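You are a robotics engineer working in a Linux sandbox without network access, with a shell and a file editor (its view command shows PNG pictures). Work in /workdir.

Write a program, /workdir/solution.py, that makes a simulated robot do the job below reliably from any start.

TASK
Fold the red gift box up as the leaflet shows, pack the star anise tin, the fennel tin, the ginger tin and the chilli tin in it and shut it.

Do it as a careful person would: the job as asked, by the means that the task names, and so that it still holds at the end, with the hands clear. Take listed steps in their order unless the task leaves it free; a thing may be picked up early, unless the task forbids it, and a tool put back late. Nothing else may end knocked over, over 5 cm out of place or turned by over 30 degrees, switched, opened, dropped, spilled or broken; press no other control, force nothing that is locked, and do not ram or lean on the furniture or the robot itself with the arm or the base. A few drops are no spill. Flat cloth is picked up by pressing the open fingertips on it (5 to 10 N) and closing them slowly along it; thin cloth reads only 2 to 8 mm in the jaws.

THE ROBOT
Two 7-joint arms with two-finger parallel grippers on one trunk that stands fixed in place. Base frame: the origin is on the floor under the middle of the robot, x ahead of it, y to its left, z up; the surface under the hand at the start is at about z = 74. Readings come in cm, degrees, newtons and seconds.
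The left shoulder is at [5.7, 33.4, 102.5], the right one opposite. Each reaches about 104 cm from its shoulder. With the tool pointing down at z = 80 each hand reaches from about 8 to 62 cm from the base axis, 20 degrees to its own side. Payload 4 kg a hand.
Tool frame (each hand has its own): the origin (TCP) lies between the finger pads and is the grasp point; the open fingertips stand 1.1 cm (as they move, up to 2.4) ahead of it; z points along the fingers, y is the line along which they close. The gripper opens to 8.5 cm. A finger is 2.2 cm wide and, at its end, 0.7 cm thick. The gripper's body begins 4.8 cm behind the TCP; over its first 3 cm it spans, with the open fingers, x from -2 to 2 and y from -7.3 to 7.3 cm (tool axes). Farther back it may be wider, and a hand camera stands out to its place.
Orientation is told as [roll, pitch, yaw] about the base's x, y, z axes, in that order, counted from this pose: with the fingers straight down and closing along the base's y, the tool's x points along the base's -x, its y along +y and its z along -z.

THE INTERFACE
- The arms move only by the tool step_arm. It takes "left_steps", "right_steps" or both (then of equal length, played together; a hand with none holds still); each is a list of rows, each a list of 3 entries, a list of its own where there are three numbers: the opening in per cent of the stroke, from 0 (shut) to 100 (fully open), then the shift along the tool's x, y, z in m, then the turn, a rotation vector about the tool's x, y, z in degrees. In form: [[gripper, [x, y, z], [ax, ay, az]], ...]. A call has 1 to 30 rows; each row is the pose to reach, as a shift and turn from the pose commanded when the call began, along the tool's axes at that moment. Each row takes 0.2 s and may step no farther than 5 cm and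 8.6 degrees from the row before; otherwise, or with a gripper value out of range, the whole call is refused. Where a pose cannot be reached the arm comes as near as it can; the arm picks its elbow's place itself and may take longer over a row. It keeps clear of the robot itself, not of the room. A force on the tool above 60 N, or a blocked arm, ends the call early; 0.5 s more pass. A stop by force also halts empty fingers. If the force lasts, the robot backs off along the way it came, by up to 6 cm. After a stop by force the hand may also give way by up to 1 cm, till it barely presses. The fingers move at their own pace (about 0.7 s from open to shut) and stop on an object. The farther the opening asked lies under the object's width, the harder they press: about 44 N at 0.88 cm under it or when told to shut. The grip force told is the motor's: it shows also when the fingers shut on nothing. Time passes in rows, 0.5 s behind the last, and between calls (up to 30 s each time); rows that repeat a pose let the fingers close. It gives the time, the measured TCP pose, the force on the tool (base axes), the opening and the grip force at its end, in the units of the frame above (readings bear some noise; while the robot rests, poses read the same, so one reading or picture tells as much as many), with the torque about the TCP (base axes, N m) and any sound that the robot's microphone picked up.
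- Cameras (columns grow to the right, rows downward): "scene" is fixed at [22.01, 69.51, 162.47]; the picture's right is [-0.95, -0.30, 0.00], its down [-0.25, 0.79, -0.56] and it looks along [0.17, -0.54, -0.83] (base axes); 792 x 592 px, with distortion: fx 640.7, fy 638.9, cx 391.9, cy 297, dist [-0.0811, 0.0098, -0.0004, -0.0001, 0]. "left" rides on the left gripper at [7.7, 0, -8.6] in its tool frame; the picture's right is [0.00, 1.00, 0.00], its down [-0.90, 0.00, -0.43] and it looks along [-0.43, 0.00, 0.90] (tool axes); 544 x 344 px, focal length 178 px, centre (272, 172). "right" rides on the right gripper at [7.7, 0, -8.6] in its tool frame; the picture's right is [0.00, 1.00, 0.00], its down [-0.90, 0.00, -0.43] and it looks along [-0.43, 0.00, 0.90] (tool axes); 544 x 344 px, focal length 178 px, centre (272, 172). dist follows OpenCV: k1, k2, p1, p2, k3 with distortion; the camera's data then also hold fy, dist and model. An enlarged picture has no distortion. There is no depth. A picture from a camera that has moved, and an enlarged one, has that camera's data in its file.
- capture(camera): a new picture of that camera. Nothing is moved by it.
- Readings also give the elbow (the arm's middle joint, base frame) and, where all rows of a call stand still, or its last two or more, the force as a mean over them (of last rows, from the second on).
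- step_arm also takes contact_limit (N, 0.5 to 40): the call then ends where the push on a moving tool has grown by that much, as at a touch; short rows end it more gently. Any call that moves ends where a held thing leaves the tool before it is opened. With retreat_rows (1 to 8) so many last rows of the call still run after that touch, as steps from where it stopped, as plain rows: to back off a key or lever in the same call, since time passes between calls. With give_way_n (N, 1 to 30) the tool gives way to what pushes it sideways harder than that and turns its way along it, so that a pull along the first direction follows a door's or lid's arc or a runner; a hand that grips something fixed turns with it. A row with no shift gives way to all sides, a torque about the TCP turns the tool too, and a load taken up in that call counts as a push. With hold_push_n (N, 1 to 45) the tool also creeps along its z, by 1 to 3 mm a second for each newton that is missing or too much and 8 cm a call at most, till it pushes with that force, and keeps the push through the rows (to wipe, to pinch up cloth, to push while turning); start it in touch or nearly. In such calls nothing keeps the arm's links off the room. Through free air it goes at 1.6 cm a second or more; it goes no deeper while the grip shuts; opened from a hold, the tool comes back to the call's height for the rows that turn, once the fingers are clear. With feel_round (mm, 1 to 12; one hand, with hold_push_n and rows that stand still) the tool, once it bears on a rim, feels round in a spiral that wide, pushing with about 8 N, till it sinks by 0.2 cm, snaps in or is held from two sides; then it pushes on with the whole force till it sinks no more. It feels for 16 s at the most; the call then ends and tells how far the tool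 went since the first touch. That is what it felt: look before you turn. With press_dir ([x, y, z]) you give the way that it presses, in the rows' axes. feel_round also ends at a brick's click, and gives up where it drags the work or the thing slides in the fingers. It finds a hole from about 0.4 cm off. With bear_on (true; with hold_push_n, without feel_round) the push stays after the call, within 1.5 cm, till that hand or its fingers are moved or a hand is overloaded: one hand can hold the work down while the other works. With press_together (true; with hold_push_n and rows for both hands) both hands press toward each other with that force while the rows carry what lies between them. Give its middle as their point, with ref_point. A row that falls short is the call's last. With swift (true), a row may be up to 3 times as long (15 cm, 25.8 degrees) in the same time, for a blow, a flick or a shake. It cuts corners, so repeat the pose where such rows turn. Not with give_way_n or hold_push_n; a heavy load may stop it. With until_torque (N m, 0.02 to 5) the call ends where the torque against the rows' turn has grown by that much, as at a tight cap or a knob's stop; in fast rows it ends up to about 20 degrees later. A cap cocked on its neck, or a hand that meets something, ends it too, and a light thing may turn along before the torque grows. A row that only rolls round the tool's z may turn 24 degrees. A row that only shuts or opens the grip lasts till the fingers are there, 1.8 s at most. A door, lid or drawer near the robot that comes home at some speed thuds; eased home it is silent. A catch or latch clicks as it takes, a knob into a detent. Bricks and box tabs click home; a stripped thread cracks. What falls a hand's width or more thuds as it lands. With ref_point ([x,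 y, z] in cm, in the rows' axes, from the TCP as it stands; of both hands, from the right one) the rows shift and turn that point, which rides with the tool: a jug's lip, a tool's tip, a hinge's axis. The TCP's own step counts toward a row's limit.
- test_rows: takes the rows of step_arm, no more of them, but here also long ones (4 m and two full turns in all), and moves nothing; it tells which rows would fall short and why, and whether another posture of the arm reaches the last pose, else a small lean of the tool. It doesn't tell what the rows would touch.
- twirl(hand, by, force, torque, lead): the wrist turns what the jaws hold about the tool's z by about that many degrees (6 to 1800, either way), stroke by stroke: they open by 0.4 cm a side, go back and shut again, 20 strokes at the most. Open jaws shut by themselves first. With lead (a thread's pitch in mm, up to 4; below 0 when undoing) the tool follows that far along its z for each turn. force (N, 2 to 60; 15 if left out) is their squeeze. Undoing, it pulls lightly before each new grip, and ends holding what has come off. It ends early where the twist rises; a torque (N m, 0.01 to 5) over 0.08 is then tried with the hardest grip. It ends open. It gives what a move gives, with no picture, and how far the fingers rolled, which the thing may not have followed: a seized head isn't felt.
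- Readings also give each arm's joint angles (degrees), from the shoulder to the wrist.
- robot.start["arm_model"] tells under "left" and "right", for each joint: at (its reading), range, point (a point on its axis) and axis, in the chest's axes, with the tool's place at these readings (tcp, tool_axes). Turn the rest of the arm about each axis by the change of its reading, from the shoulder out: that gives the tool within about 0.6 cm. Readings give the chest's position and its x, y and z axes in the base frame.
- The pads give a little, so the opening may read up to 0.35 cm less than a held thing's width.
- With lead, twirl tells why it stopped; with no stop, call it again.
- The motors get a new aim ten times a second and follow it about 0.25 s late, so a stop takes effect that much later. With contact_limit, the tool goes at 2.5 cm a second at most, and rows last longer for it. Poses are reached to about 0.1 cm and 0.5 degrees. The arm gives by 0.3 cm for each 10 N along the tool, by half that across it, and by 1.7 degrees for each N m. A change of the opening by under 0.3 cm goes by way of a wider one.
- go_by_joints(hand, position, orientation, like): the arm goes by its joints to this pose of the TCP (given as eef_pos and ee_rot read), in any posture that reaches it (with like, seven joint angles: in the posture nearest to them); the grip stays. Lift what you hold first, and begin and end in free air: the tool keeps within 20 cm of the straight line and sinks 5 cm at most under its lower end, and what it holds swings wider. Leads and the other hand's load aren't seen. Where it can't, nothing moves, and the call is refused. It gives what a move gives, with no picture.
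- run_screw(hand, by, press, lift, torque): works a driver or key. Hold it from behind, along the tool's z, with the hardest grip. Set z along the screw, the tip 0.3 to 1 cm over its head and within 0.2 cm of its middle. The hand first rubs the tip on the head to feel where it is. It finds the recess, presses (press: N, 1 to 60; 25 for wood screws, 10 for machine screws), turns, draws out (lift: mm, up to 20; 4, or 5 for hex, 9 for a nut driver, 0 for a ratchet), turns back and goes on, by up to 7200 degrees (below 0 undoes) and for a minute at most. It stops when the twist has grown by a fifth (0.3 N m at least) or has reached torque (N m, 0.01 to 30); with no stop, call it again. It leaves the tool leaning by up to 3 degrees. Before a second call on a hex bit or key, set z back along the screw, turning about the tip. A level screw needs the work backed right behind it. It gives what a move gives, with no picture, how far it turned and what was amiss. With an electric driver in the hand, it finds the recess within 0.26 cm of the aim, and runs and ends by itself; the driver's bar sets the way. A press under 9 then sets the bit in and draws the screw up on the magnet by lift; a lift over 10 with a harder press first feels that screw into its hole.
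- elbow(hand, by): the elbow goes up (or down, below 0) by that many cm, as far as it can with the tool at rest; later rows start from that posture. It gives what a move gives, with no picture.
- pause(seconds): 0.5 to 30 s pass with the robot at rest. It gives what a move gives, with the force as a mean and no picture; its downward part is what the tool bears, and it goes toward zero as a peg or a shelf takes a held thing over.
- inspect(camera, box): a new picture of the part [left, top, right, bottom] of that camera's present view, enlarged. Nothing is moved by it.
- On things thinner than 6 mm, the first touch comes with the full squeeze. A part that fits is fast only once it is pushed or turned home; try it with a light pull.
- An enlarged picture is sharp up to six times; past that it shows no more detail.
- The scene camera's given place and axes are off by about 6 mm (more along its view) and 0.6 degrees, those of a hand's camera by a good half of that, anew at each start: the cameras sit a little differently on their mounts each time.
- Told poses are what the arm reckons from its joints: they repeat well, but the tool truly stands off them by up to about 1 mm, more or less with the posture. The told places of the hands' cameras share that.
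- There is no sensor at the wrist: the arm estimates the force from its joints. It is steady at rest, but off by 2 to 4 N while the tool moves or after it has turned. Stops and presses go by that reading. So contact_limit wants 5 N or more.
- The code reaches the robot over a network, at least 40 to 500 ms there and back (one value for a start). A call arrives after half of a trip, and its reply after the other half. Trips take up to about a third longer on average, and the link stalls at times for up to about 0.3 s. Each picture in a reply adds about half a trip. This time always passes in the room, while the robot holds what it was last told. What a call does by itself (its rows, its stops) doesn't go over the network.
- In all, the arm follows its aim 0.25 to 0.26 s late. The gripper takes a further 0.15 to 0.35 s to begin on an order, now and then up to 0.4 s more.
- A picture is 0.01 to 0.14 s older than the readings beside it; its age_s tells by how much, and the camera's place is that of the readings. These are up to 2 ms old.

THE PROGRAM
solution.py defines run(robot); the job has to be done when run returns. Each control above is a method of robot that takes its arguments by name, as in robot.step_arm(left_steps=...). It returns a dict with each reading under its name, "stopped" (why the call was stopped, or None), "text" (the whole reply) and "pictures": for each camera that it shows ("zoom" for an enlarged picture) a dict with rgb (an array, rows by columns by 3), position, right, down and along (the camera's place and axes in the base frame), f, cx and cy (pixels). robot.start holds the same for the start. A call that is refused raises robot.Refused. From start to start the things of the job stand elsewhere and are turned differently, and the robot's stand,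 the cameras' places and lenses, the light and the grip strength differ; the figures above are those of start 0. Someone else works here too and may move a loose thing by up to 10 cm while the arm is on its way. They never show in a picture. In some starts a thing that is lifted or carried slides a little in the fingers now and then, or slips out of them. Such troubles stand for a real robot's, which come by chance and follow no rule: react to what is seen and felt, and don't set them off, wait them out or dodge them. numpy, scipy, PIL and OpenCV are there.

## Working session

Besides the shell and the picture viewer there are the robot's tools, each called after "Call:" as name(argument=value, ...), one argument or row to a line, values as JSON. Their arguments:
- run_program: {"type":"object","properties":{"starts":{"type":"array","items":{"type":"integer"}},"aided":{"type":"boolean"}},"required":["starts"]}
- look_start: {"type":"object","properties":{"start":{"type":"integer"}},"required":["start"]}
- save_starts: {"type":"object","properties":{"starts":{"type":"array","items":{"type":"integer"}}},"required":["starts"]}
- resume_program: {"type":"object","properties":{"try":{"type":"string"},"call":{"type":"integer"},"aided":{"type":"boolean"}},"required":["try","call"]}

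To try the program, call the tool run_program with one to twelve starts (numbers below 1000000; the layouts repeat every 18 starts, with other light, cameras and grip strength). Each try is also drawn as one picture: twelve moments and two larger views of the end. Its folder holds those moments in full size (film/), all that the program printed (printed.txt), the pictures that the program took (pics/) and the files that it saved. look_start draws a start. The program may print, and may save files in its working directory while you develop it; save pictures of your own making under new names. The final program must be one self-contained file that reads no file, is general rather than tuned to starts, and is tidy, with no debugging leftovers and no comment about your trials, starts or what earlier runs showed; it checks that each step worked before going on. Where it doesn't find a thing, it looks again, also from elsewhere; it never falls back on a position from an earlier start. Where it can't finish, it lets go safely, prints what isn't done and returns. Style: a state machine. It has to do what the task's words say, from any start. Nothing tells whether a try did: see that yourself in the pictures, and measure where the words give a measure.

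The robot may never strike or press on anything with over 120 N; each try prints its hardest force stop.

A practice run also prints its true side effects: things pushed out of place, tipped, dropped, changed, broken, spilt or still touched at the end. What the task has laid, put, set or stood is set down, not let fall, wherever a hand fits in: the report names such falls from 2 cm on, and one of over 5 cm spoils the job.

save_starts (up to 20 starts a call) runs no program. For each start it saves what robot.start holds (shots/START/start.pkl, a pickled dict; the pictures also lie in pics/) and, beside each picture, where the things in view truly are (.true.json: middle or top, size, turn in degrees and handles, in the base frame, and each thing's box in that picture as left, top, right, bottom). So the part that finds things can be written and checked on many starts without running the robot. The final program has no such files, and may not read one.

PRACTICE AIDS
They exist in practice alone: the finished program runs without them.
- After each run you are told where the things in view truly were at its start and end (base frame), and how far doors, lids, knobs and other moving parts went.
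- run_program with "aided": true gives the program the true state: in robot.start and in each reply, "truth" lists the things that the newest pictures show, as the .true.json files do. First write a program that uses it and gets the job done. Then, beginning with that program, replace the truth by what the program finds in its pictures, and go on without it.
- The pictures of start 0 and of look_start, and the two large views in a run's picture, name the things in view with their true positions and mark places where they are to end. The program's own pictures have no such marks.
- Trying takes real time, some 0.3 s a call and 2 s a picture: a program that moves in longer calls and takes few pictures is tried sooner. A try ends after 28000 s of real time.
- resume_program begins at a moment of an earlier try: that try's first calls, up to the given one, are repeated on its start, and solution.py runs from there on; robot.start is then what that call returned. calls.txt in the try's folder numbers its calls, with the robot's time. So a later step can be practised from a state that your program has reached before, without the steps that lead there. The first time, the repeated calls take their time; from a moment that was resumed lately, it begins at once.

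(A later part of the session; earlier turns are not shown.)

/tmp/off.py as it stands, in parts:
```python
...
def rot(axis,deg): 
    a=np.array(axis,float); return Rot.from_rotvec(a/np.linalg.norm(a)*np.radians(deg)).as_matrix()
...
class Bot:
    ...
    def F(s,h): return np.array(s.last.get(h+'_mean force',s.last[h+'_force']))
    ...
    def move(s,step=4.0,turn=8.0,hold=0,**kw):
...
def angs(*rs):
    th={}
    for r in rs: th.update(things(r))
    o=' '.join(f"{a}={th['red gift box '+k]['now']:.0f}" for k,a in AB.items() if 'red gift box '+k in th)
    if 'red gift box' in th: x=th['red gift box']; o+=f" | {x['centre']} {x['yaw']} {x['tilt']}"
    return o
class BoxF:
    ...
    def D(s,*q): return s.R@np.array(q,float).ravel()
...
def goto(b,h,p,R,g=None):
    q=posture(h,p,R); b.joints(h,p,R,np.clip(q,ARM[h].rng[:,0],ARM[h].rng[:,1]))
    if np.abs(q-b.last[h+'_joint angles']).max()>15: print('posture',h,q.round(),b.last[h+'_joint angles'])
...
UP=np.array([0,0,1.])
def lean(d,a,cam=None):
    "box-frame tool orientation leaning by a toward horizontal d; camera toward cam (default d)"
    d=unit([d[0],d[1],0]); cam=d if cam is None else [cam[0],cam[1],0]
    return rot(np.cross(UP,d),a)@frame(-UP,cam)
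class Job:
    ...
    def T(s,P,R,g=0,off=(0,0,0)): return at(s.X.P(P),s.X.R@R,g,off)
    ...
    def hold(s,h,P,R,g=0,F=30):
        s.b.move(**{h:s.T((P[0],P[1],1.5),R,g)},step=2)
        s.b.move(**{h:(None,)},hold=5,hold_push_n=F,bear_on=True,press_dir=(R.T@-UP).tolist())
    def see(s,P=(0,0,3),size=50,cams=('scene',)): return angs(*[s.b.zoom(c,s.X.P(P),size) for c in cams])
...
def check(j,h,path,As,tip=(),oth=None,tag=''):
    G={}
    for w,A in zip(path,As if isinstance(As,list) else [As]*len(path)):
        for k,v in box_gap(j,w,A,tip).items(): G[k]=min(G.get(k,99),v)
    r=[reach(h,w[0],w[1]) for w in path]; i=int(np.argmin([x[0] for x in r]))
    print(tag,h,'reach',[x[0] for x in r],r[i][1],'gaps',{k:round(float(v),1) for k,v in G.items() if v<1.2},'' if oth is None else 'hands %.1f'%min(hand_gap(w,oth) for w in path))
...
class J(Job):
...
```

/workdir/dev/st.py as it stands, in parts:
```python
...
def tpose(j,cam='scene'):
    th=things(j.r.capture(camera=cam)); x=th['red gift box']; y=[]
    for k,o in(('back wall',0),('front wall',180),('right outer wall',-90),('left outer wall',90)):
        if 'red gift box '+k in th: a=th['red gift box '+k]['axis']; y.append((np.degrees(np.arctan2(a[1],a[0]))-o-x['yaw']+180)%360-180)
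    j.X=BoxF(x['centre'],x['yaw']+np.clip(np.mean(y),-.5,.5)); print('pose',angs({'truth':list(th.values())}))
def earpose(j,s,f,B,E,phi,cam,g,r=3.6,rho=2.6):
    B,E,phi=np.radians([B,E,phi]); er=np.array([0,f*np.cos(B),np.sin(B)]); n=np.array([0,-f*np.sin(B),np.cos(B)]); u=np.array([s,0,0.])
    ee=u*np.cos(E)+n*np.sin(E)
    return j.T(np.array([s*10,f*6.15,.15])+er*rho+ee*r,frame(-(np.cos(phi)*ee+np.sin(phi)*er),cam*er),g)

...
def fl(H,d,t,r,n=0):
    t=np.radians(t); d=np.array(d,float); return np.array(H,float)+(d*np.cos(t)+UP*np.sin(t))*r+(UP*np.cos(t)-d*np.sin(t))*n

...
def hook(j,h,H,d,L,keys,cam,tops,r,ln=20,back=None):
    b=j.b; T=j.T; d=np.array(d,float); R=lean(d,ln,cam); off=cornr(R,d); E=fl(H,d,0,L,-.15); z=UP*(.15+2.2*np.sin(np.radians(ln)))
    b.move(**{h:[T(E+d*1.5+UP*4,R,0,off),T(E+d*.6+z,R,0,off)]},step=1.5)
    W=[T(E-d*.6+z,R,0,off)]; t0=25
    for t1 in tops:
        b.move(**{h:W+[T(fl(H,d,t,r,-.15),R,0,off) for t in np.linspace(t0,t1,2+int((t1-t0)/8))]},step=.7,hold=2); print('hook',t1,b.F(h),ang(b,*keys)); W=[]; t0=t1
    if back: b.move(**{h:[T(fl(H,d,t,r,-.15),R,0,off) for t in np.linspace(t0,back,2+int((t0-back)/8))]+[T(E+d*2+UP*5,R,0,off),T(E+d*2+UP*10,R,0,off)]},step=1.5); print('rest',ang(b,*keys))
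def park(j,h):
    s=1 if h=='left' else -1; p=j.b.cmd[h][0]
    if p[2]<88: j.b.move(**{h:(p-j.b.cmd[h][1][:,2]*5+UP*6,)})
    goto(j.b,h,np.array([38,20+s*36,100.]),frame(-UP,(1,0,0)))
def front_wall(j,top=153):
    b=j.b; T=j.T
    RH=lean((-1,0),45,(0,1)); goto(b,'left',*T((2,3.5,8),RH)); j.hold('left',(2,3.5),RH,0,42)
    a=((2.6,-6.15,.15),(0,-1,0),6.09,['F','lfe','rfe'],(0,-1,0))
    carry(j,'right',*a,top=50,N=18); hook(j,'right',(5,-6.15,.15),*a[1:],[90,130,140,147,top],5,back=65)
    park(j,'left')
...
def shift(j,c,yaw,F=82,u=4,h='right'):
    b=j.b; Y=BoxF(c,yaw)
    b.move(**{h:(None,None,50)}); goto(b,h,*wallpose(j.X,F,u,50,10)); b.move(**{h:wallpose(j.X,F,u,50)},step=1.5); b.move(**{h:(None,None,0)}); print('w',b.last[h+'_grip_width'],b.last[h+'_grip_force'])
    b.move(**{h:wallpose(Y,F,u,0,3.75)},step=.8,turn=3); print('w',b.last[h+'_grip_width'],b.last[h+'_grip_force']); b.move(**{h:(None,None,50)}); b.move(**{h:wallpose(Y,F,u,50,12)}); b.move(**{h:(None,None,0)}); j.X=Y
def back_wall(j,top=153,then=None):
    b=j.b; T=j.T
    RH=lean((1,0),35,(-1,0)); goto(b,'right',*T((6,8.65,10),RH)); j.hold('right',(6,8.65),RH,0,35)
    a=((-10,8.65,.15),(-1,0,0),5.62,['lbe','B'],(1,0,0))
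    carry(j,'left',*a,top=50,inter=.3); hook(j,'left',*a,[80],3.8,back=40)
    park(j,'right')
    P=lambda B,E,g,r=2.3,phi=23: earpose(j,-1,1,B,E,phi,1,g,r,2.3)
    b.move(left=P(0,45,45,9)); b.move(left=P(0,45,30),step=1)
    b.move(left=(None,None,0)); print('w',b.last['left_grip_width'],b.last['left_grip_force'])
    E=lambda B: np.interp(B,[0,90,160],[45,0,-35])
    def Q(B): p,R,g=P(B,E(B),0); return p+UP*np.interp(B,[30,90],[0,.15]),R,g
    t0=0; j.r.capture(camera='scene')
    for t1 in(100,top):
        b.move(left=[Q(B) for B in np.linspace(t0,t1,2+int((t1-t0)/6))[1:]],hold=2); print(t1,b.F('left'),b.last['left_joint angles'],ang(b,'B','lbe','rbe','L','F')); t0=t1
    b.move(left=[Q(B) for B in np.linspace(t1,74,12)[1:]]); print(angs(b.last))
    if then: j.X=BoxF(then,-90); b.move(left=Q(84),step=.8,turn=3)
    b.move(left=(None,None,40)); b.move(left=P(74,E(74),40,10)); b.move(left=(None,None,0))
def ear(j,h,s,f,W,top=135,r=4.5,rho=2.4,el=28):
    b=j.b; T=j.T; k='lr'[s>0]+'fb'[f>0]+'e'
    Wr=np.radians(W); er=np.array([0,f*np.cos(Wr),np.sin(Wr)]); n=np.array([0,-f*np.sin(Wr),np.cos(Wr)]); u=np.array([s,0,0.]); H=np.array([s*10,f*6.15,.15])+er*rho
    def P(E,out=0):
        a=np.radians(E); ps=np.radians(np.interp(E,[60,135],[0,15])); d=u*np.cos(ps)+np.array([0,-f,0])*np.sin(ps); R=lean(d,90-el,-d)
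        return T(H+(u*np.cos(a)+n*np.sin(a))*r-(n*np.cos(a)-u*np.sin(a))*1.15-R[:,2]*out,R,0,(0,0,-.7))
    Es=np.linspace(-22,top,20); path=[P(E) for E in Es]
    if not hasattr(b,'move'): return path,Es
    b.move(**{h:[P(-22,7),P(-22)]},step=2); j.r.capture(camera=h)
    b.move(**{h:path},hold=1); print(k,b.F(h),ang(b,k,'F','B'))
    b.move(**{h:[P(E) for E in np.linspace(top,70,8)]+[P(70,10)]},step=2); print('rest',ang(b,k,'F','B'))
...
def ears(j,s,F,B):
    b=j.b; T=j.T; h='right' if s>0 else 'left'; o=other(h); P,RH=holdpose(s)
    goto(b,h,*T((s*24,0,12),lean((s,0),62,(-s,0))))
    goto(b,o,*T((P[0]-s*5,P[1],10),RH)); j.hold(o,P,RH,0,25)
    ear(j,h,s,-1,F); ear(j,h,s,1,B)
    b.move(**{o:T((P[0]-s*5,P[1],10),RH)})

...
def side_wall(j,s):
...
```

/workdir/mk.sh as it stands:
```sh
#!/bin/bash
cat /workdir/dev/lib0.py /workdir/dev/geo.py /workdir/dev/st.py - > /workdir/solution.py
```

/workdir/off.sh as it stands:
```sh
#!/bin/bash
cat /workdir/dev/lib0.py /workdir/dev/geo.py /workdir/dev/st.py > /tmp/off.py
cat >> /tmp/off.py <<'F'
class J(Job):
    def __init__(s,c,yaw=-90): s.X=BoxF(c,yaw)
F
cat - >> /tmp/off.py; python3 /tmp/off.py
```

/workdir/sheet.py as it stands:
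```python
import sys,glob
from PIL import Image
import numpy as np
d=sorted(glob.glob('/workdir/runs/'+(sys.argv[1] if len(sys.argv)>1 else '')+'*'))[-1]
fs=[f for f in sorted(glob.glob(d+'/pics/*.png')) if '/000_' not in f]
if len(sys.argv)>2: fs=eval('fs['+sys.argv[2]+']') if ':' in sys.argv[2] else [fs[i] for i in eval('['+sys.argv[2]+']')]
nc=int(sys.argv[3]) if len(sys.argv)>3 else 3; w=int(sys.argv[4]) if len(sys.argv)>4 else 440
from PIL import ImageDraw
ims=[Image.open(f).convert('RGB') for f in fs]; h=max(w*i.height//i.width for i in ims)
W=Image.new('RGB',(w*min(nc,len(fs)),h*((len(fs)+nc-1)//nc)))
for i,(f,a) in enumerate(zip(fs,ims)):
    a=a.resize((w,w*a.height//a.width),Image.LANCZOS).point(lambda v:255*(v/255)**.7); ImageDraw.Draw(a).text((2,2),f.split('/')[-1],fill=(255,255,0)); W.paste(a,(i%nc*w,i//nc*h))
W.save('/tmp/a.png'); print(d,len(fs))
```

Call:
resume_program(
  try="018_start2",
  call=33,
  aided=true,
)

```text
start 2: the program ran to its end; ended at 291 s after 63 calls; force stops 0; side effects: gift box is still touched; picture: runs/020_start2/film.png
truly, at the start (base frame, cm): red gift box middle [33.5, 16.3, 74.1], turned -82.0 degrees; star anise tin middle [32.7, -30.1, 76.0], turned -170.0 degrees; red gift box inside top [33.9, 16.3, 74.3], turned -82.0 degrees; fennel tin middle [38.6, -25.1, 76.0], turned -145.0 degrees; ginger tin middle [27.6, -24.2, 76.0], turned -120.0 degrees; chilli tin middle [33.6, -19.2, 76.0], turned -95.0 degrees; red gift box right lid wing middle [53.3, 7.5, 74.1], turned to 0.0 degrees (shut 90.0, open 0.0); red gift box right back ear middle [44.3, 5.0, 74.1], turned to 0.0 degrees (shut 90.0, open 0.0); red gift box lid middle [51.6, 18.9, 74.1], turned to -0.0 degrees (shut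 90.0, open 0.0); red gift box tuck flap middle [60.2, 20.1, 74.1], turned to -0.0 degrees (shut 90.0, open 0.0); red gift box back wall middle [42.6, 17.6, 74.1], turned to -0.0 degrees (shut 90.0, open 0.0); leaflet middle [77.8, 21.2, 87.3], turned -85.0 degrees; red t-shirt middle [63.8, -33.2, 78.8], its own corners (two of the hem, then the upper outer ends) [[73.2, -32.4, 74.7], [62.8, -35.1, 74.6], [71.9, -20.3, 75.6], [70.7, -39.2, 74.5]], the middle of its top edge [52.8, -30.0, 74.9], 12% lying open; red gift box right outer wall middle [35.4, 3.0, 74.1], turned to 0.0 degrees (shut 90.0, open 0.0); red gift box right wall top middle [35.9, -0.3, 74.1], turned to 0.0 degrees (shut 90.0, open 0.0); spice tray middle [33.1, -24.6, 74.6], turned -140.0 degrees
truly, at the end (base frame, cm): red gift box middle [35.8, 22.0, 74.1], turned -90.0 degrees; star anise tin middle [32.7, -30.1, 76.0], turned -170.0 degrees; red gift box inside top [36.2, 22.0, 74.3], turned -90.0 degrees; fennel tin middle [38.6, -25.1, 76.0], turned -145.0 degrees; ginger tin middle [27.6, -24.2, 76.0], turned -120.0 degrees; chilli tin middle [33.6, -19.2, 76.0], turned -95.0 degrees; red gift box front wall middle [29.9, 22.0, 77.2], turned to 95.1 degrees (shut 90.0, open 0.0); red gift box back wall middle [45.0, 21.9, 74.2], turned to 0.1 degrees (shut 90.0, open 0.0); red gift box left outer wall middle [35.9, 35.4, 74.2], turned to 0.2 degrees (shut 90.0, open 0.0); red gift box left back ear middle [44.9, 34.7, 74.2], turned to 0.2 degrees (shut 90.0, open 0.0); red gift box right front ear middle [28.1, 10.0, 77.2], turned to -41.6 degrees (shut 90.0, open 0.0); red gift box left front ear middle [28.1, 34.0, 77.2], turned to -42.8 degrees (shut 90.0, open 0.0); red gift box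 left inner wall middle [35.9, 42.1, 74.2], turned to -0.0 degrees (shut 90.0, open 0.0); red gift box lid middle [54.1, 21.9, 74.2], turned to -0.1 degrees (shut 90.0, open 0.0); red gift box right outer wall middle [35.8, 8.6, 74.2], turned to 0.0 degrees (shut 90.0, open 0.0); red gift box left lid wing middle [54.2, 33.4, 74.2], turned to 0.1 degrees (shut 90.0, open 0.0)
truly, parts that move: red gift box right lid wing turns from 90 (shut) to 0 (open) degrees: 0 at the start, 0 to 0 on the way, 0 at the end; red gift box right back ear turns from 90 (shut) to 0 (open) degrees: 0 at the start, 0 to 0 on the way, 0 at the end; red gift box lid turns from 90 (shut) to 0 (open) degrees: -0 at the start, -0.1 to 0.1 on the way, -0.1 at the end; red gift box tuck flap turns from 90 (shut) to 0 (open) degrees: -0 at the start, -0 to -0 on the way, -0 at the end; red gift box back wall turns from 90 (shut) to 0 (open) degrees: -0 at the start, -0 to 1.3 on the way, 0.1 at the end; red gift box right outer wall turns from 90 (shut) to 0 (open) degrees: 0 at the start, 0 to 0.1 on the way, 0 at the end; red gift box right wall top turns from 90 (shut) to 0 (open) degrees: 0 at the start, 0 to 0 on the way, -0 at the end; red gift box front wall turns from 90 (shut) to 0 (open) degrees: 80.8 at the start, 73.6 to 161.8 on the way, 95.1 at the end
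pose F=81 B=-0 lfe=-9 rfe=-9 rbe=0 lo=0 lt=-0 ro=0 rt=-0 ri=-0 | [35.9, 22.0, 74.2] -90.0 0
165 [-9.45 -6.07 17.7 ] F=155.4 lfe=-56.9 rfe=-56.9 lo=0.1 ro=0.1 chest axes: [[1.0, 0.0, 0.0007], [0.0, 1.0, 0.0004], [-0.000
 rest F=87.5 lfe=-32.3 rfe=-32.3 lo=0.1 ro=0.1
 later F=87.4
 pushed F=83.8 -> F=83.8
 pushed F=79.3 -> F=80.3
 pushed F=73.6 -> F=80.3
 in F=95.5 -> F=87.5
 in F=110.1 -> F=87.5
 in F=129.3 -> F=87.5
178 [-10.12  -9.33  25.69] F=161.0 lfe=-77.3 rfe=-77.3 lo=0.2 ro=0.1 chest axes: [[1.0, 0.0, 0.0009], [0.0, 1.0, 0.0006], [-0.000
 rest F=92.5 lfe=-39.1 rfe=-39.1 lo=0.2 ro=0.0
 later F=92.5
 pushed F=84.8 -> F=84.8
 pushed F=80.2 -> F=81.8
 pushed F=76.1 -> F=81.7
 in F=95.8 -> F=92.5
 in F=110.6 -> F=92.5
 in F=130.0 -> F=92.5
190 [-11.75 -14.17  45.25] F=161.8 lfe=-78.8 rfe=-78.8 lo=0.2 ro=0.0 chest axes: [[1.0, 0.0, 0.0011], [0.0, 1.0, 0.0008], [-0.001
 rest F=95.1 lfe=-42.8 rfe=-42.8 lo=0.2 ro=0.0
 later F=95.1
 pushed F=85.3 -> F=84.9
 pushed F=81.3 -> F=82.3
 pushed F=77.2 -> F=82.3
 in F=95.9 -> F=95.1
 in F=111.2 -> F=95.1
 in F=130.6 -> F=95.1
```

```bash
cd /workdir
python3 - <<'E'
s=open('/workdir/dev/st.py').read()
s=s.replace("[90,130,140,147,top],5,back=65)","[90,top],5,back=65)").replace("def front_wall(j,top=153)","def front_wall(j,top=178)").replace("hook(j,'right',(5,-6.15,.15)","hook(j,'right',(4,-6.15,.15)")
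s=s.replace("""        return T(H+(u*np.cos(a)+n*np.sin(a))*r-(n*np.cos(a)-u*np.sin(a))*1.15-R[:,2]*out,R,0,(0,0,-.7))
    Es=np.linspace(-22,top,20)""","""        a0=max(a,0); edge=(u*np.cos(a)+n*np.sin(a))*5.6
        return T(H+edge-(u*np.cos(a0)+n*np.sin(a0))*(5.6-r)-(n*np.cos(a0)-u*np.sin(a0))*1.15-R[:,2]*out,R,0,(0,0,-.7))
    Es=np.linspace(-65,top,24)""").replace("[P(-22,7),P(-22)]","[P(-65,8),P(-65)]")
s+='''
def back_push(j,top=178,B0=55):
    b=j.b; T=j.T; H=(0,6.15,.15); d=np.array([0,1.,0])
    def P(t,r=5): R=lean(d,np.interp(t,[65,130],[55,15]),d); return T(fl(H,d,t,r,-.15),R,0,(-1.1,0,0))
    ts=np.linspace(B0,top,24); RH=lean((1,0),25,(1,0))
    if b is None: return [P(t) for t in ts],ts,T((20,0,.3),RH,100)
    b.move(right=(None,None,100)); goto(b,'right',*T((20,0,10),RH,100)); j.hold('right',(20,0),RH,100,30)
    p,R,g=P(B0); park(j,'left'); goto(b,'left',p+j.X.D(-22,8,8),R); b.move(left=[(p+j.X.D(0,8,8),),(p,)],step=2); j.r.capture(camera='scene')
    for a in(ts[:14],ts[14:]): b.move(left=[P(t) for t in a],hold=2); print(a[-1],b.F('left'),angs(b.last))
    j.see()
    b.move(left=[P(t) for t in ts[::-1]]); print(angs(b.last)); b.move(left=[(p+j.X.D(0,8,8),),(p+j.X.D(-22,8,8),)]); park(j,'left'); park(j,'right'); b.move(right=(None,None,0))
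'''
open('/workdir/dev/st.py','w').write(s)
E
./off.sh <<'E'
for c in((36,22),(42,28)):
    j=J(c); j.b=None
    path,ts,H=back_push(j,161); As=[dict(F=90,B=max(66,t),L=min(0,(153-t)*1.7)) for t in ts]
    check(j,'left',path[::3],As[::3],tip='B',oth=H); check(j,'right',[H]*8,As[::3])
E
./mk.sh <<'E'
def run(robot):
    j=Job(robot,(33.52,16.27),-81.83); b=j.b; T=j.T
    b.move(left=(None,None,0),right=(None,None,0))
    front_wall(j); tpose(j)
    shift(j,(36,22),-90,F=90); tpose(j)
    back_wall(j,137); tpose(j); back_push(j); tpose(j)
    shift(j,(44,22),-90,F=84); park(j,'right'); tpose(j)
    ears(j,1,86,86); ears(j,-1,86,86); tpose(j)
    side_wall(j,-1)
E
```

```text
 left reach [3, 8, 22, 35, 48, 43, 37, 36] [  4.  77. -15.  44.   2. 114. -16. -15.] gaps {'B': 1.1, 'L': 0.5} hands 13.4
 right reach [23, 23, 23, 23, 23, 23, 23, 23] [ 36.  42.  -0. 122. -88.  20. -40.   0.] gaps {'ri': -0.1} 
 left reach [-99, -7, 11, 26, 40, 54, 47, 45] None gaps {'B': 1.1, 'L': 0.5} hands 13.4
 right reach [39, 39, 39, 39, 39, 39, 39, 39] [ 33.  47.  -7. 106. -52.  19. -79.   5.] gaps {'ri': -0.1} 
```

Call:
run_program(
  starts=[2],
  aided=true,
)

```text
start 2: the program crashed; ended at 143 s after 63 calls; force stops 0; side effects: gift box right inner is still touched; picture: runs/021_start2/film.png
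truly, at the start (base frame, cm): red gift box middle [33.5, 16.3, 74.1], turned -82.0 degrees; star anise tin middle [32.7, -30.1, 76.0], turned -170.0 degrees; red gift box inside top [33.9, 16.3, 74.3], turned -82.0 degrees; fennel tin middle [38.6, -25.1, 76.0], turned -145.0 degrees; ginger tin middle [27.6, -24.2, 76.0], turned -120.0 degrees; chilli tin middle [33.6, -19.2, 76.0], turned -95.0 degrees; red gift box right lid wing middle [53.3, 7.5, 74.1], turned to 0.0 degrees (shut 90.0, open 0.0); red gift box right back ear middle [44.3, 5.0, 74.1], turned to 0.0 degrees (shut 90.0, open 0.0); red gift box lid middle [51.6, 18.9, 74.1], turned to -0.0 degrees (shut 90.0, open 0.0); red gift box tuck flap middle [60.2, 20.1, 74.1], turned to -0.0 degrees (shut 90.0, open 0.0); red gift box back wall middle [42.6, 17.6, 74.1], turned to -0.0 degrees (shut 90.0, open 0.0); leaflet middle [77.8, 21.2, 87.3], turned -85.0 degrees; red t-shirt middle [63.8, -33.2, 78.8], its own corners (two of the hem, then the upper outer ends) [[73.2, -32.4, 74.7], [62.8, -35.1, 74.6], [71.9, -20.3, 75.6], [70.7, -39.2, 74.5]], the middle of its top edge [52.8, -30.0, 74.9], 12% lying open; red gift box right outer wall middle [35.4, 3.0, 74.1], turned to 0.0 degrees (shut 90.0, open 0.0); red gift box right wall top middle [35.9, -0.3, 74.1], turned to 0.0 degrees (shut 90.0, open 0.0); spice tray middle [33.1, -24.6, 74.6], turned -140.0 degrees
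truly, at the end (base frame, cm): red gift box middle [36.3, 21.8, 74.2], turned -88.0 degrees; star anise tin middle [32.7, -30.1, 76.0], turned -170.0 degrees; red gift box inside top [36.7, 21.8, 74.3], turned -88.0 degrees; fennel tin middle [38.6, -25.1, 76.0], turned -145.0 degrees; ginger tin middle [27.6, -24.2, 76.0], turned -120.0 degrees; chilli tin middle [33.6, -19.2, 76.0], turned -95.0 degrees; red gift box right inner wall middle [36.9, 1.7, 74.1], turned to 0.1 degrees (shut 90.0, open 0.0); red gift box right wall top middle [36.8, 5.0, 74.1], turned to -0.1 degrees (shut 90.0, open 0.0); red gift box right outer wall middle [36.7, 8.4, 74.1], turned to -0.0 degrees (shut 90.0, open 0.0); red gift box right back ear middle [44.2, 9.3, 76.7], turned to -1.4 degrees (shut 90.0, open 0.0); red gift box right front ear middle [28.6, 9.4, 76.9], turned to -37.4 degrees (shut 90.0, open 0.0); red gift box right lid wing middle [48.2, 10.7, 85.1], turned to 0.2 degrees (shut 90.0, open 0.0); red gift box front wall middle [29.9, 21.6, 77.2], turned to 84.2 degrees (shut 90.0, open 0.0); red gift box back wall middle [43.8, 22.0, 76.9], turned to 63.9 degrees (shut 90.0, open 0.0); red gift box lid middle [47.8, 22.2, 85.0], turned to -0.1 degrees (shut 90.0, open 0.0); spice tray middle [33.1, -24.6, 74.6], turned -140.0 degrees
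truly, parts that move: red gift box right lid wing turns from 90 (shut) to 0 (open) degrees: 0 at the start, 0 to 0.2 on the way, 0.2 at the end; red gift box right back ear turns from 90 (shut) to 0 (open) degrees: 0 at the start, -1.4 to 0.2 on the way, -1.4 at the end; red gift box lid turns from 90 (shut) to 0 (open) degrees: -0 at the start, -0.1 to 0.2 on the way, -0.1 at the end; red gift box tuck flap turns from 90 (shut) to 0 (open) degrees: -0 at the start, -0 to -0 on the way, -0 at the end; red gift box back wall turns from 90 (shut) to 0 (open) degrees: -0 at the start, -0 to 135.5 on the way, 63.9 at the end; red gift box right outer wall turns from 90 (shut) to 0 (open) degrees: 0 at the start, 0 to 0.1 on the way, -0 at the end; red gift box right wall top turns from 90 (shut) to 0 (open) degrees: 0 at the start, -0.1 to 0 on the way, -0.1 at the end; red gift box front wall turns from 90 (shut) to 0 (open) degrees: 0 at the start, 0 to 160.8 on the way, 84.2 at the end
1 [-15.18  -3.41   6.49] [-0.07  0.03  0.01]
 more 1.21 [-17.19  -3.37   6.1 ] [-0.07  0.03  0.01]
top [-15.2  -1.9   0.7] F=5.5 lfe=0.0 rfe=0.0
top [-17.7  -5.5   8.6] F=40.5 lfe=0.0 rfe=0.0
rest F=15.5 rfe=0.0
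hook 90 [-3.86 -0.55  3.68] F=86.1 lfe=0.0 rfe=0.0
hook 178 [-9.15 -9.49 30.4 ] F=160.8 lfe=-76.8 rfe=-76.8
rest F=85.1 lfe=-37.5 rfe=-37.5
pose F=85 B=0 lfe=-38 rfe=-38 rbe=0 lo=0 lt=-0 ro=0 rt=-0 ri=-0 | [33.5, 16.4, 74.2] -82.0 0
w 0.31 15.1
w 0.29 15.4
pose F=85 B=-0 lfe=-38 rfe=-38 rbe=0 lo=0 lt=-0 ro=0 rt=-0 ri=-0 | [36.0, 22.0, 74.2] -90.0 0
edge [ 0.1 12.4  0.1] [-0.22  0.03 -0.02]
top [ 0.  13.  -2.2] lbe=10.5 B=0.0
top [-0.3  8.6  1.9] lbe=51.1 B=0.0
rest lbe=21.4 B=0.0
hook 80 [ 0.06  4.25 -1.27] lbe=81.7 B=0.0
rest lbe=40.5 B=0.1
w 0.29 15.4
100 [-0.71  2.09  0.96] [-59.6, 71.6, -29.4, 94.4, -21.3, 66.9, 155.5] B=98.2 lbe=-5.4 rbe=0.2 L=-0.1 F=84.5
137 [0.4  1.29 3.07] [-75.3, 79.2, -58.0, 103.2, 13.0, 53.3, 162.2] B=135.5 lbe=-23.1 rbe=-1.2 L=-0.1 F=84.4
F=84 B=73 L=-0 lfe=-38 lbe=6 rbe=-1 lo=0 lt=-0 li=-0 lw=0 | [36.3, 21.7, 74.2] -88.0 0
pose F=84 B=64 L=-0 lfe=-38 lbe=5 lo=0 lt=-0 li=-0 lw=0 | [36.3, 21.8, 74.1] -88.0 0
Traceback (most recent call last):
  File "solution.py", line 347, in run
    back_wall(j,137); tpose(j); back_push(j); tpose(j)
                                ~~~~~~~~~^^^
  File "solution.py", line 338, in back_push
    p,R,g=P(B0); park(j,'left'); goto(b,'left',p+j.X.D(-22,8,8),R); b.move(left=[(p+j.X.D(0,8,8),),(p,)],step=2); j.r.capture(camera='scene')
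                                 ~~~~^^^^^^^^^^^^^^^^^^^^^^^^^^^^^
  File "solution.py", line 122, in goto
    q=posture(h,p,R); b.joints(h,p,R,np.clip(q,ARM[h].rng[:,0],ARM[h].rng[:,1]))
                      ~~~~~~~~^^^^^^^^^^^^^^^^^^^^^^^^^^^^^^^^^^^^^^^^^^^^^^^^^^
  File "solution.py", line 56, in joints
    s.last=s.r.go_by_joints(hand=h,position=list(map(float,p)),orientation=to_rpy(R).tolist(),**kw); s.sync(h)
           ~~~~~~~~~~~~~~~~^^^^^^^^^^^^^^^^^^^^^^^^^^^^^^^^^^^^^^^^^^^^^^^^^^^^^^^^^^^^^^^^^^^^^^^^
Refused: it found no way there; nothing moved
```

```bash
cd /workdir && python3 - <<'E'
s=open('/workdir/dev/st.py').read()
a=s.index("    b.move(left=[Q(B) for B in np.linspace(t1,74,12)"); e=s.index("def ear(")
s=s[:a]+'''    ts=np.linspace(140,178,10); b.move(right=(None,None,0))
    p,R,g=bpush(j,130); goto(b,'right',p+UP*16+j.X.D(0,6,0),R); b.move(right=[bpush(j,125),bpush(j,140)],step=1.5); print('took',b.F('right'),angs(b.last))
    b.move(left=(None,None,30)); b.move(left=P(top,E(top),30,10)); print(j.see())
    RH=lean((-1,0),20,(-1,0)); b.move(left=(None,None,100)); goto(b,'left',*T((-22,0,8),RH,100)); j.hold('left',(-20,0),RH,100,25)
    b.move(right=[bpush(j,t) for t in ts],hold=2); print('max',b.F('right'),j.see())
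    b.move(right=[bpush(j,t) for t in np.linspace(178,75,29)]); print('rest',angs(b.last)); b.move(right=(b.cmd['right'][0]+j.X.D(0,5,10),)); b.move(right=(b.cmd['right'][0]+j.X.D(20,0,12),))
    park(j,'left'); b.move(left=(None,None,0))
def bpush(j,t,r=5):
    d=np.array([0,1.,0]); R=rot((0,1,0),15)@lean(d,np.interp(t,[90,130],[28,15]),d); return j.T(fl((2,6.15,.15),d,t,r,-.15),R,0,(-1.1,0,0))
'''+s[e:]
s=s[:s.index('def back_push')]
open('/workdir/dev/st.py','w').write(s)
E
./off.sh <<'E'
for c in((36,22),(42,28)):
    j=J(c); ts=[90,110,130,160]
    check(j,'right',[bpush(j,t) for t in ts],[dict(F=90,B=t,L=min(0,(153-t)*1.7)) for t in ts],tip='B',oth=earpose(j,-1,1,137,-23,23,1,0,2.3,2.3))
E
grep -n "capture" runs/021*/calls.txt | tr '\n' ' '
./mk.sh <<'E'
def run(robot):
    j=Job(robot,(33.52,16.27),-81.83); b=j.b; T=j.T
    tpose(j)
    back_wall(j,137); tpose(j)
    shift(j,(44,22),-90,F=84); park(j,'right'); tpose(j)
    ears(j,1,86,86); ears(j,-1,86,86); tpose(j)
    side_wall(j,-1)
E
```

```text
 right reach [26, 43, 55, 59] [ 41.  71.   0.  36. -29.  87. -32.   0.] gaps {'B': 1.0, 'L': 0.4} hands 12.1
 right reach [-99, -99, 22, 29] None gaps {'B': 1.0, 'L': 0.4} hands 12.1
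8:8 20.9 s capture 21:21 51.5 s capture 30:30 65.7 s capture 37:37 81.4 s capture 49:49 113.6 s capture 56:56 127.1 s capture 
```

Call:
resume_program(
  try="021_start2",
  call=30,
  aided=true,
)

```text
start 2: the program crashed; ended at 169 s after 42 calls; force stops 0; side effects: none; picture: runs/022_start2/film.png
truly, at the start (base frame, cm): red gift box middle [33.5, 16.3, 74.1], turned -82.0 degrees; star anise tin middle [32.7, -30.1, 76.0], turned -170.0 degrees; red gift box inside top [33.9, 16.3, 74.3], turned -82.0 degrees; fennel tin middle [38.6, -25.1, 76.0], turned -145.0 degrees; ginger tin middle [27.6, -24.2, 76.0], turned -120.0 degrees; chilli tin middle [33.6, -19.2, 76.0], turned -95.0 degrees; red gift box right lid wing middle [53.3, 7.5, 74.1], turned to 0.0 degrees (shut 90.0, open 0.0); red gift box right back ear middle [44.3, 5.0, 74.1], turned to 0.0 degrees (shut 90.0, open 0.0); red gift box lid middle [51.6, 18.9, 74.1], turned to -0.0 degrees (shut 90.0, open 0.0); red gift box tuck flap middle [60.2, 20.1, 74.1], turned to -0.0 degrees (shut 90.0, open 0.0); red gift box back wall middle [42.6, 17.6, 74.1], turned to -0.0 degrees (shut 90.0, open 0.0); leaflet middle [77.8, 21.2, 87.3], turned -85.0 degrees; red t-shirt middle [63.8, -33.2, 78.8], its own corners (two of the hem, then the upper outer ends) [[73.2, -32.4, 74.7], [62.8, -35.1, 74.6], [71.9, -20.3, 75.6], [70.7, -39.2, 74.5]], the middle of its top edge [52.8, -30.0, 74.9], 12% lying open; red gift box right outer wall middle [35.4, 3.0, 74.1], turned to 0.0 degrees (shut 90.0, open 0.0); red gift box right wall top middle [35.9, -0.3, 74.1], turned to 0.0 degrees (shut 90.0, open 0.0); spice tray middle [33.1, -24.6, 74.6], turned -140.0 degrees
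truly, at the end (base frame, cm): red gift box middle [31.0, 22.8, 74.1], turned -97.0 degrees; star anise tin middle [32.7, -30.1, 76.0], turned -170.0 degrees; red gift box inside top [31.4, 22.8, 74.3], turned -97.0 degrees; fennel tin middle [38.6, -25.1, 76.0], turned -145.0 degrees; ginger tin middle [27.6, -24.2, 76.0], turned -120.0 degrees; chilli tin middle [33.6, -19.2, 76.0], turned -95.0 degrees; red gift box right lid wing middle [38.4, 10.4, 86.1], turned to 0.2 degrees (shut 90.0, open 0.0); red gift box tuck flap middle [41.7, 21.5, 94.4], turned to -0.0 degrees (shut 90.0, open 0.0); red gift box right back ear middle [36.3, 9.3, 77.0], turned to -1.2 degrees (shut 90.0, open 0.0); red gift box lid middle [39.8, 21.7, 85.9], turned to 0.6 degrees (shut 90.0, open 0.0); red gift box left lid wing middle [41.3, 33.1, 86.0], turned to -1.4 degrees (shut 90.0, open 0.0); red gift box left inner wall middle [33.5, 42.8, 74.1], turned to 0.1 degrees (shut 90.0, open 0.0); red gift box left wall top middle [33.1, 39.5, 74.2], turned to -0.1 degrees (shut 90.0, open 0.0); red gift box left back ear middle [39.5, 34.6, 76.9], turned to -4.2 degrees (shut 90.0, open 0.0); red gift box right inner wall middle [28.6, 2.8, 74.2], turned to -0.0 degrees (shut 90.0, open 0.0); red gift box right wall top middle [29.0, 6.1, 74.2], turned to -0.0 degrees (shut 90.0, open 0.0)
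truly, parts that move: red gift box right lid wing turns from 90 (shut) to 0 (open) degrees: 0 at the start, 0 to 0.2 on the way, 0.2 at the end; red gift box right back ear turns from 90 (shut) to 0 (open) degrees: 0 at the start, -1.9 to 0.2 on the way, -1.2 at the end; red gift box lid turns from 90 (shut) to 0 (open) degrees: -0 at the start, -0.1 to 0.6 on the way, 0.6 at the end; red gift box tuck flap turns from 90 (shut) to 0 (open) degrees: -0 at the start, -0 to -0 on the way, -0 at the end; red gift box back wall turns from 90 (shut) to 0 (open) degrees: -0 at the start, -0 to 136 on the way, 76.8 at the end; red gift box right outer wall turns from 90 (shut) to 0 (open) degrees: 0 at the start, 0 to 0.2 on the way, 0 at the end; red gift box right wall top turns from 90 (shut) to 0 (open) degrees: 0 at the start, 0 to 0 on the way, -0 at the end; red gift box front wall turns from 90 (shut) to 0 (open) degrees: 0 at the start, 0 to 160.8 on the way, 83.7 at the end
ite-packages/numpy/_core/fromnumeric.py:3860: RuntimeWarning: Mean of empty slice.
  return _methods._mean(a, axis=axis, dtype=dtype,
  ret = ret.dtype.type(ret / rcount)
pose L=1 T=-0 lbe=-4 rbe=-1 lt=-0 li=0 rt=-0 ri=-0 lw=-1 rw=0 | [31.0, 22.8, 74.1] -97.0 0
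  r = _umath_linalg.det(a, signature=signature)
Traceback (most recent call last):
  File "solution.py", line 342, in run
    shift(j,(44,22),-90,F=84); park(j,'right'); tpose(j)
    ~~~~~^^^^^^^^^^^^^^^^^^^^
  File "solution.py", line 263, in shift
    b.move(**{h:(None,None,50)}); goto(b,h,*wallpose(j.X,F,u,50,10)); b.move(**{h:wallpose(j.X,F,u,50)},step=1.5); b.move(**{h:(None,None,0)}); print('w',b.last[h+'_grip_width'],b.last[h+'_grip_force'])
                                  ~~~~^^^^^^^^^^^^^^^^^^^^^^^^^^^^^^
  File "solution.py", line 122, in goto
    q=posture(h,p,R); b.joints(h,p,R,np.clip(q,ARM[h].rng[:,0],ARM[h].rng[:,1]))
  File "solution.py", line 120, in posture
    return ARM[h].ik(np.array(p,float),R,[-s*az,35,0,95,0,50,((az-yaw)*s+180)%360-180])
           ~~~~~~~~~^^^^^^^^^^^^^^^^^^^^^^^^^^^^^^^^^^^^^^^^^^^^^^^^^^^^^^^^^^^^^^^^^^^
  File "solution.py", line 108, in ik
    a,B,P,A=s.fk(q); e=np.r_[(p-a)/30,Rot.from_matrix(R@B.T).as_rotvec()]
                                      ~~~~~~~~~~~~~~~^^^^^^^
  File "scipy/spatial/transform/_rotation.pyx", line 1159, in scipy.spatial.transform._rotation.Rotation.from_matrix
numpy.linalg.LinAlgError: SVD did not converge
```

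```bash
cd /workdir && sed -n 9,16p runs/022*/printed.txt | cut -c1-250; python3 sheet.py 022 -3: 3 440; sed -n 44,60p runs/022*/calls.txt | tr '\n' ';'
```

```text
100 [-0.32  2.39  2.01] [-59.9, 71.5, -29.7, 94.5, -21.0, 66.6, 155.6] B=98.4 lbe=-5.0 L=-0.1 F=84.4
137 [0.32 0.54 2.47] [-75.3, 79.0, -58.0, 103.2, 13.1, 53.2, 162.3] B=135.3 lbe=-23.0 L=-0.1 F=84.4
took [ 4.3 -0.4  3. ] F=84 B=136 L=-0 lbe=-23 rbe=-2 lo=0 lt=-0 li=-0 lw=0 rw=0 | [35.7, 22.2, 74.2] -91.0 0
F=84 B=133 L=0 lbe=-4 rbe=-1 lo=0 lt=-0 li=-0 ro=0 rw=0 | [35.3, 22.3, 74.1] -93.0 0
max [2.12 0.71 4.2 ] B=94 L=1 lfe=-37 lbe=-4 rbe=-1 lo=-0 lt=-0 li=0 ro=0 rw=0 | [31.0, 22.8, 74.2] -97.0 0
rest B=77 L=1 T=-0 lfe=-37 lbe=-4 rbe=-1 lo=-0 lt=-0 li=0 rw=0 | [31.0, 22.8, 74.2] -97.0 0
NOTE ['right hand out of reach, approached as far as the arm can: row 2 (row 2: joint 4 at its end (1 is at the shoulder); short by 0.9 cm and 0.0 degrees)']
numpy/_core/fromnumeric.py:3860: RuntimeWarning: Mean of empty slice.
/workdir/runs/022_start2 3
44 96.5 s step_arm;45 97.8 s step_arm;46 105.2 s go_by_joints;47 108.2 s step_arm;48 111.0 s step_arm;49 112.2 s step_arm;50 112.3 s capture;51 116.8 s step_arm;52 119.3 s step_arm;53 120.1 s step_arm;54 123.8 s go_by_joints;55 127.1 s step_arm;56 128.3 s step_arm;57 130.1 s step_arm;58 130.2 s inspect;59 131.7 s step_arm;60 142.2 s go_by_joints;
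```

View /tmp/a.png

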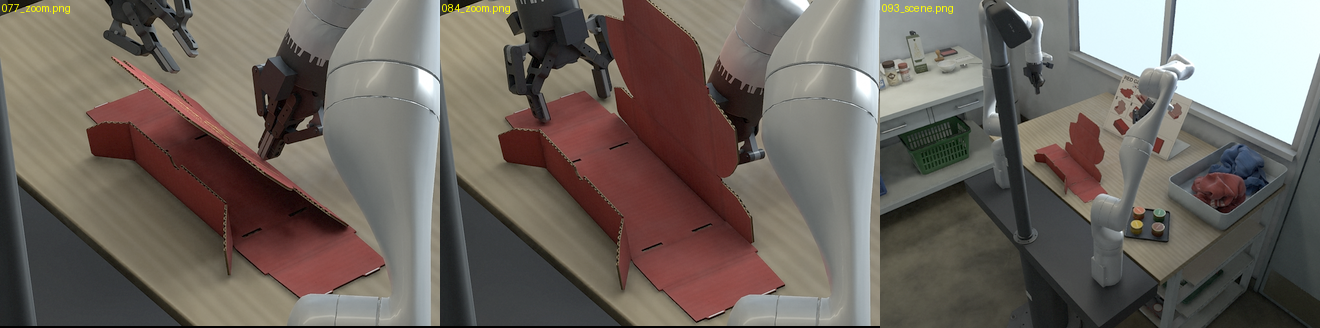

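```bash
cd /workdir
python3 - <<'E'
s=open('/workdir/dev/st.py').read()
a=s.index("    ts=np.linspace(140,178,10)"); e=s.index("def ear(")
s=s[:a]+'''    b.move(left=[Q(B) for B in np.linspace(t1,62,12)[1:]]); b.move(left=(None,None,30)); b.move(left=P(62,E(62),30,11)); b.move(left=(None,None,0)); print(angs(b.last))
    b.move(left=(b.cmd['left'][0]+UP*20,)); p,R,g=bpush(j,45,29); goto(b,'left',p+j.X.D(-20,0,3),R)
    way=[(t,22) for t in np.linspace(45,112,14)]+[(112,r) for r in np.linspace(22,5,10)[1:]]; ts=[(t,5) for t in np.linspace(112,178,14)[1:]]
    b.move(left=[(p,)]+[bpush(j,*w) for w in way]); print(b.F('left'),angs(b.last))
    b.move(left=[bpush(j,*w) for w in ts],hold=2); print('max',b.F('left'),j.see())
    b.move(left=[bpush(j,*w) for w in (way+ts)[:3:-1]]+[bpush(j,65,29)]); print('rest',angs(b.last))
    park(j,'left'); park(j,'right'); b.move(right=(None,None,0))
def bpush(j,t,r=5):
    d=np.array([0,1.,0]); R=lean(d,14,d); return j.T(fl((3,6.15,.15),d,t,r,-.15),R,0,(-1.1,0,0))
'''+s[e:]
s=s.replace("""    park(j,'right')
    P=lambda""","""    RH=lean((1,0),25,(1,0)); b.move(right=(b.cmd['right'][0]+UP*10,)); b.move(right=(None,None,100)); goto(b,'right',*T((20,0,10),RH,100)); j.hold('right',(20,0),RH,100,30)
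    P=lambda""").replace("np.clip(np.mean(y),-.5,.5)","np.clip(np.mean(y or [0]),-.5,.5)").replace("(('back wall',0),","(('back wall',0),('lid',0),('left inner wall',90),('right inner wall',-90),")
open('/workdir/dev/st.py','w').write(s)
E
./off.sh <<'E'
for c in((36,22),(42,28)):
    j=J(c); ts=[(50,22),(90,22),(112,22),(112,12),(112,5),(160,5)]
    check(j,'left',[bpush(j,*t) for t in ts],[dict(F=90,B=max(t,55),L=min(0,(153-t)*1.7)) for t,r in ts],tip='BLT',oth=j.T((20,0,.3),lean((1,0),25,(1,0)),100))
E
./mk.sh <<'E'
def run(robot):
    j=Job(robot,(33.52,16.27),-81.83); b=j.b; T=j.T
    tpose(j)
    back_wall(j,122); tpose(j)
    shift(j,(44,22),-90,F=84); park(j,'right'); tpose(j)
    ears(j,1,86,86); ears(j,-1,86,86); tpose(j)
    side_wall(j,-1)
E
```

```text
 left reach [28, 36, 42, 41, 42, 36] [ 13.  47.   0.  58.  -3.  89. -13.   0.] gaps {'B': 1.2, 'L': 1.2, 'T': 0.6} hands 10.5
 left reach [19, 32, 41, 49, 51, 44] [ 5. 56. -6. 40.  3. 98. -9. -5.] gaps {'B': 1.2, 'L': 1.2, 'T': 0.6} hands 10.5
```

Call:
resume_program(
  try="021_start2",
  call=30,
  aided=true,
)

```text
start 2: the program ran to its end; ended at 338 s after 114 calls; force stops 0; side effects: gift box left side is still touched; gift box left inner is still touched; picture: runs/023_start2/film.png
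truly, at the start (base frame, cm): red gift box middle [33.5, 16.3, 74.1], turned -82.0 degrees; star anise tin middle [32.7, -30.1, 76.0], turned -170.0 degrees; red gift box inside top [33.9, 16.3, 74.3], turned -82.0 degrees; fennel tin middle [38.6, -25.1, 76.0], turned -145.0 degrees; ginger tin middle [27.6, -24.2, 76.0], turned -120.0 degrees; chilli tin middle [33.6, -19.2, 76.0], turned -95.0 degrees; red gift box right lid wing middle [53.3, 7.5, 74.1], turned to 0.0 degrees (shut 90.0, open 0.0); red gift box right back ear middle [44.3, 5.0, 74.1], turned to 0.0 degrees (shut 90.0, open 0.0); red gift box lid middle [51.6, 18.9, 74.1], turned to -0.0 degrees (shut 90.0, open 0.0); red gift box tuck flap middle [60.2, 20.1, 74.1], turned to -0.0 degrees (shut 90.0, open 0.0); red gift box back wall middle [42.6, 17.6, 74.1], turned to -0.0 degrees (shut 90.0, open 0.0); leaflet middle [77.8, 21.2, 87.3], turned -85.0 degrees; red t-shirt middle [63.8, -33.2, 78.8], its own corners (two of the hem, then the upper outer ends) [[73.2, -32.4, 74.7], [62.8, -35.1, 74.6], [71.9, -20.3, 75.6], [70.7, -39.2, 74.5]], the middle of its top edge [52.8, -30.0, 74.9], 12% lying open; red gift box right outer wall middle [35.4, 3.0, 74.1], turned to 0.0 degrees (shut 90.0, open 0.0); red gift box right wall top middle [35.9, -0.3, 74.1], turned to 0.0 degrees (shut 90.0, open 0.0); spice tray middle [33.1, -24.6, 74.6], turned -140.0 degrees
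truly, at the end (base frame, cm): red gift box middle [44.4, 22.8, 74.1], turned -91.0 degrees; star anise tin middle [32.7, -30.1, 76.0], turned -170.0 degrees; red gift box inside top [44.8, 22.8, 74.3], turned -91.0 degrees; fennel tin middle [38.6, -25.1, 76.0], turned -145.0 degrees; ginger tin middle [27.6, -24.2, 76.0], turned -120.0 degrees; chilli tin middle [33.6, -19.2, 76.0], turned -95.0 degrees; red gift box left wall top middle [44.7, 33.0, 80.6], turned to 32.6 degrees (shut 90.0, open 0.0); red gift box left inner wall middle [44.6, 31.0, 78.4], turned to 112.4 degrees (shut 90.0, open 0.0); red gift box left outer wall middle [44.7, 33.1, 77.2], turned to 89.4 degrees (shut 90.0, open 0.0); red gift box left front ear middle [40.6, 32.9, 77.6], turned to 89.4 degrees (shut 90.0, open 0.0); red gift box left back ear middle [48.7, 32.7, 77.6], turned to 89.4 degrees (shut 90.0, open 0.0); red gift box right front ear middle [40.0, 11.9, 77.5], turned to 69.0 degrees (shut 90.0, open 0.0); red gift box right back ear middle [48.5, 11.7, 77.5], turned to 68.8 degrees (shut 90.0, open 0.0); red gift box right lid wing middle [52.8, 11.1, 86.1], turned to 0.2 degrees (shut 90.0, open 0.0); red gift box right outer wall middle [44.2, 9.4, 74.2], turned to 0.1 degrees (shut 90.0, open 0.0); red gift box left lid wing middle [53.3, 34.0, 86.1], turned to 0.2 degrees (shut 90.0, open 0.0)
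truly, parts that move: red gift box right lid wing turns from 90 (shut) to 0 (open) degrees: 0 at the start, 0 to 0.2 on the way, 0.2 at the end; red gift box right back ear turns from 90 (shut) to 0 (open) degrees: 0 at the start, -25.5 to 133.7 on the way, 68.8 at the end; red gift box lid turns from 90 (shut) to 0 (open) degrees: -0 at the start, -0 to 1.4 on the way, 0.7 at the end; red gift box tuck flap turns from 90 (shut) to 0 (open) degrees: -0 at the start, -0 to 0.5 on the way, 0.5 at the end; red gift box back wall turns from 90 (shut) to 0 (open) degrees: -0 at the start, -0 to 149.3 on the way, 78 at the end; red gift box right outer wall turns from 90 (shut) to 0 (open) degrees: 0 at the start, -0.5 to 0.5 on the way, 0.1 at the end; red gift box right wall top turns from 90 (shut) to 0 (open) degrees: 0 at the start, -0.5 to 0 on the way, -0.1 at the end; red gift box front wall turns from 90 (shut) to 0 (open) degrees: 85.1 at the start, 75.9 to 85.1 on the way, 77.4 at the end
1 B=0.0
rest lbe=23.4 B=0.0
hook 80 [-0.42  4.47 -1.08] lbe=81.4 B=0.1
rest lbe=40.5 B=0.1
w 0.31 15.4
100 [-0.27  2.97  1.25] [-60.2, 71.7, -30.3, 94.7, -20.5, 66.1, 155.0] lbe=-5.2 rbe=0.2
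122 [-0.05  2.01  0.74] [-68.6, 75.3, -46.3, 98.0, -2.8, 58.9, 161.9] lbe=-16.2 rbe=0.2
rfe=-38 lbe=9 rbe=0 lo=0 lt=-0 li=-0 ro=-0 rt=-0 ri=0 lw=0 | [36.0, 22.1, 74.2] -90.0 0
[3.1 4.7 0.4] F=85 B=113 L=1 T=0 rfe=-37 rbe=0 ro=0 rt=-0 ri=0 rw=0 | [36.0, 22.1, 74.2] -90.0 1
max [ 8.09  9.38 51.12] F=85 B=149 L=1 rfe=-37 lbe=-26 rbe=-26 ro=0 rt=-0 ri=0 rw=0 | [36.0, 22.1, 74.1] -90.0 0
rest F=85 B=81 L=1 T=0 rfe=-37 rbe=-17 ro=-0 rt=-0 ri=1 rw=0 | [36.0, 22.1, 74.2] -90.0 0
pose lfe=-37 lbe=-5 lo=0 lt=1 li=1 rt=-0 ri=0 lw=0 rw=0 | [36.0, 22.0, 74.1] -90.0 0
w 0.29 15.6
w 0.29 15.7
pose lfe=-37 lbe=-5 lo=0 lt=1 li=1 rt=-0 ri=0 lw=0 rw=0 | [44.1, 22.0, 74.1] -90.0 0
rfe [-2.5  0.9  3.5] rfe=134.2 F=80.9 B=78.6
rest rfe=69.2 F=80.9 B=78.6
rbe [-0.8 -0.6  4.9] rbe=133.7 F=80.8 B=79.8
rest rbe=69.0 F=80.8 B=76.9
lfe [1.8 3.4 0.3] lfe=143.1 F=77.6 B=76.3
rest lfe=74.2 F=77.1 B=76.3
lbe [0.3 4.4 0.6] lbe=136.5 F=77.9 B=80.1
rest lbe=70.5 F=77.9 B=77.1
pose rfe=69 lbe=70 rbe=69 lo=0 lt=1 li=1 ro=0 rt=-0 lw=0 rw=0 | [44.3, 22.6, 74.1] -91.0 0
edge [ 0.7 11.7 -0.1] [-0.16 -0.02 -0.02]
top [ 0.9  9.9 -2.6] lo=2.7 lt=3.4 li=3.1 lfe=74.1 F=77.2 B=77.1
top [0.5 8.3 1.2] lo=-0.0 lt=22.9 li=37.8 lfe=74.1 lbe=70.4 F=77.1 B=77.1
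rest lo=0.1 lt=6.3 li=14.1 lfe=74.1 F=77.1 B=77.1
up25 [ 0.6  5.2 -4. ] 0.0 lo=11.5 lt=14.2 li=23.9 lfe=74.1 lbe=70.4 F=77.1 B=77.1
up60 [ 0.7  5.3 -3.7] 0.0 lo=40.4 lt=17.6 li=28.3 lfe=74.1 lbe=71.0 F=77.1 B=76.5
up93 [ 2.   5.2 -1.3] 0.0 lo=74.5 lt=17.1 li=28.0 lfe=84.8 lbe=83.7 F=75.9 B=71.7
180 [-0.3  0.2  2.1] 0.0 lo=93.9 lt=44.6 li=38.5 lfe=105.7 lbe=103.8 F=75.9 B=72.0
open [-0.25 -2.8   0.55] 5.64 lo=88.5 lt=51.5 li=38.6 lfe=92.0 lbe=94.0 F=76.0 B=72.4
straddle [-0.4 -0.6  1. ] 5.64 lo=89.4 lt=50.1 li=43.9 lfe=93.5 lbe=95.5 F=76.0 B=72.6
225 [-2.55 -1.26 14.15] 4.32 lo=91.7 lt=27.4 li=96.3 lfe=96.0 lbe=94.9 F=76.1 B=73.2
250 [-5.02 -5.61 31.34] 3.59 lo=89.2 lt=27.0 li=107.5 lfe=89.5 lbe=89.3 F=76.2 B=74.7
268 [ -4.54 -13.3   31.13] 3.28 lo=89.3 lt=31.8 li=109.3 lfe=89.4 lbe=89.3 F=77.0 B=76.2
shut [ -3.28 -12.76  27.66] 3.12 lo=89.2 lt=34.8 li=109.7 lfe=89.3 lbe=89.3 F=77.5 B=77.1
STOP stopped in row 3 (left hand): the held thing left the tool; the commanded pose is now the 
free [ 0.9 -3.  -0.7] 2.99 lo=88.4 lt=34.6 li=99.8 lfe=89.1 lbe=89.1 F=77.2 B=77.9
```

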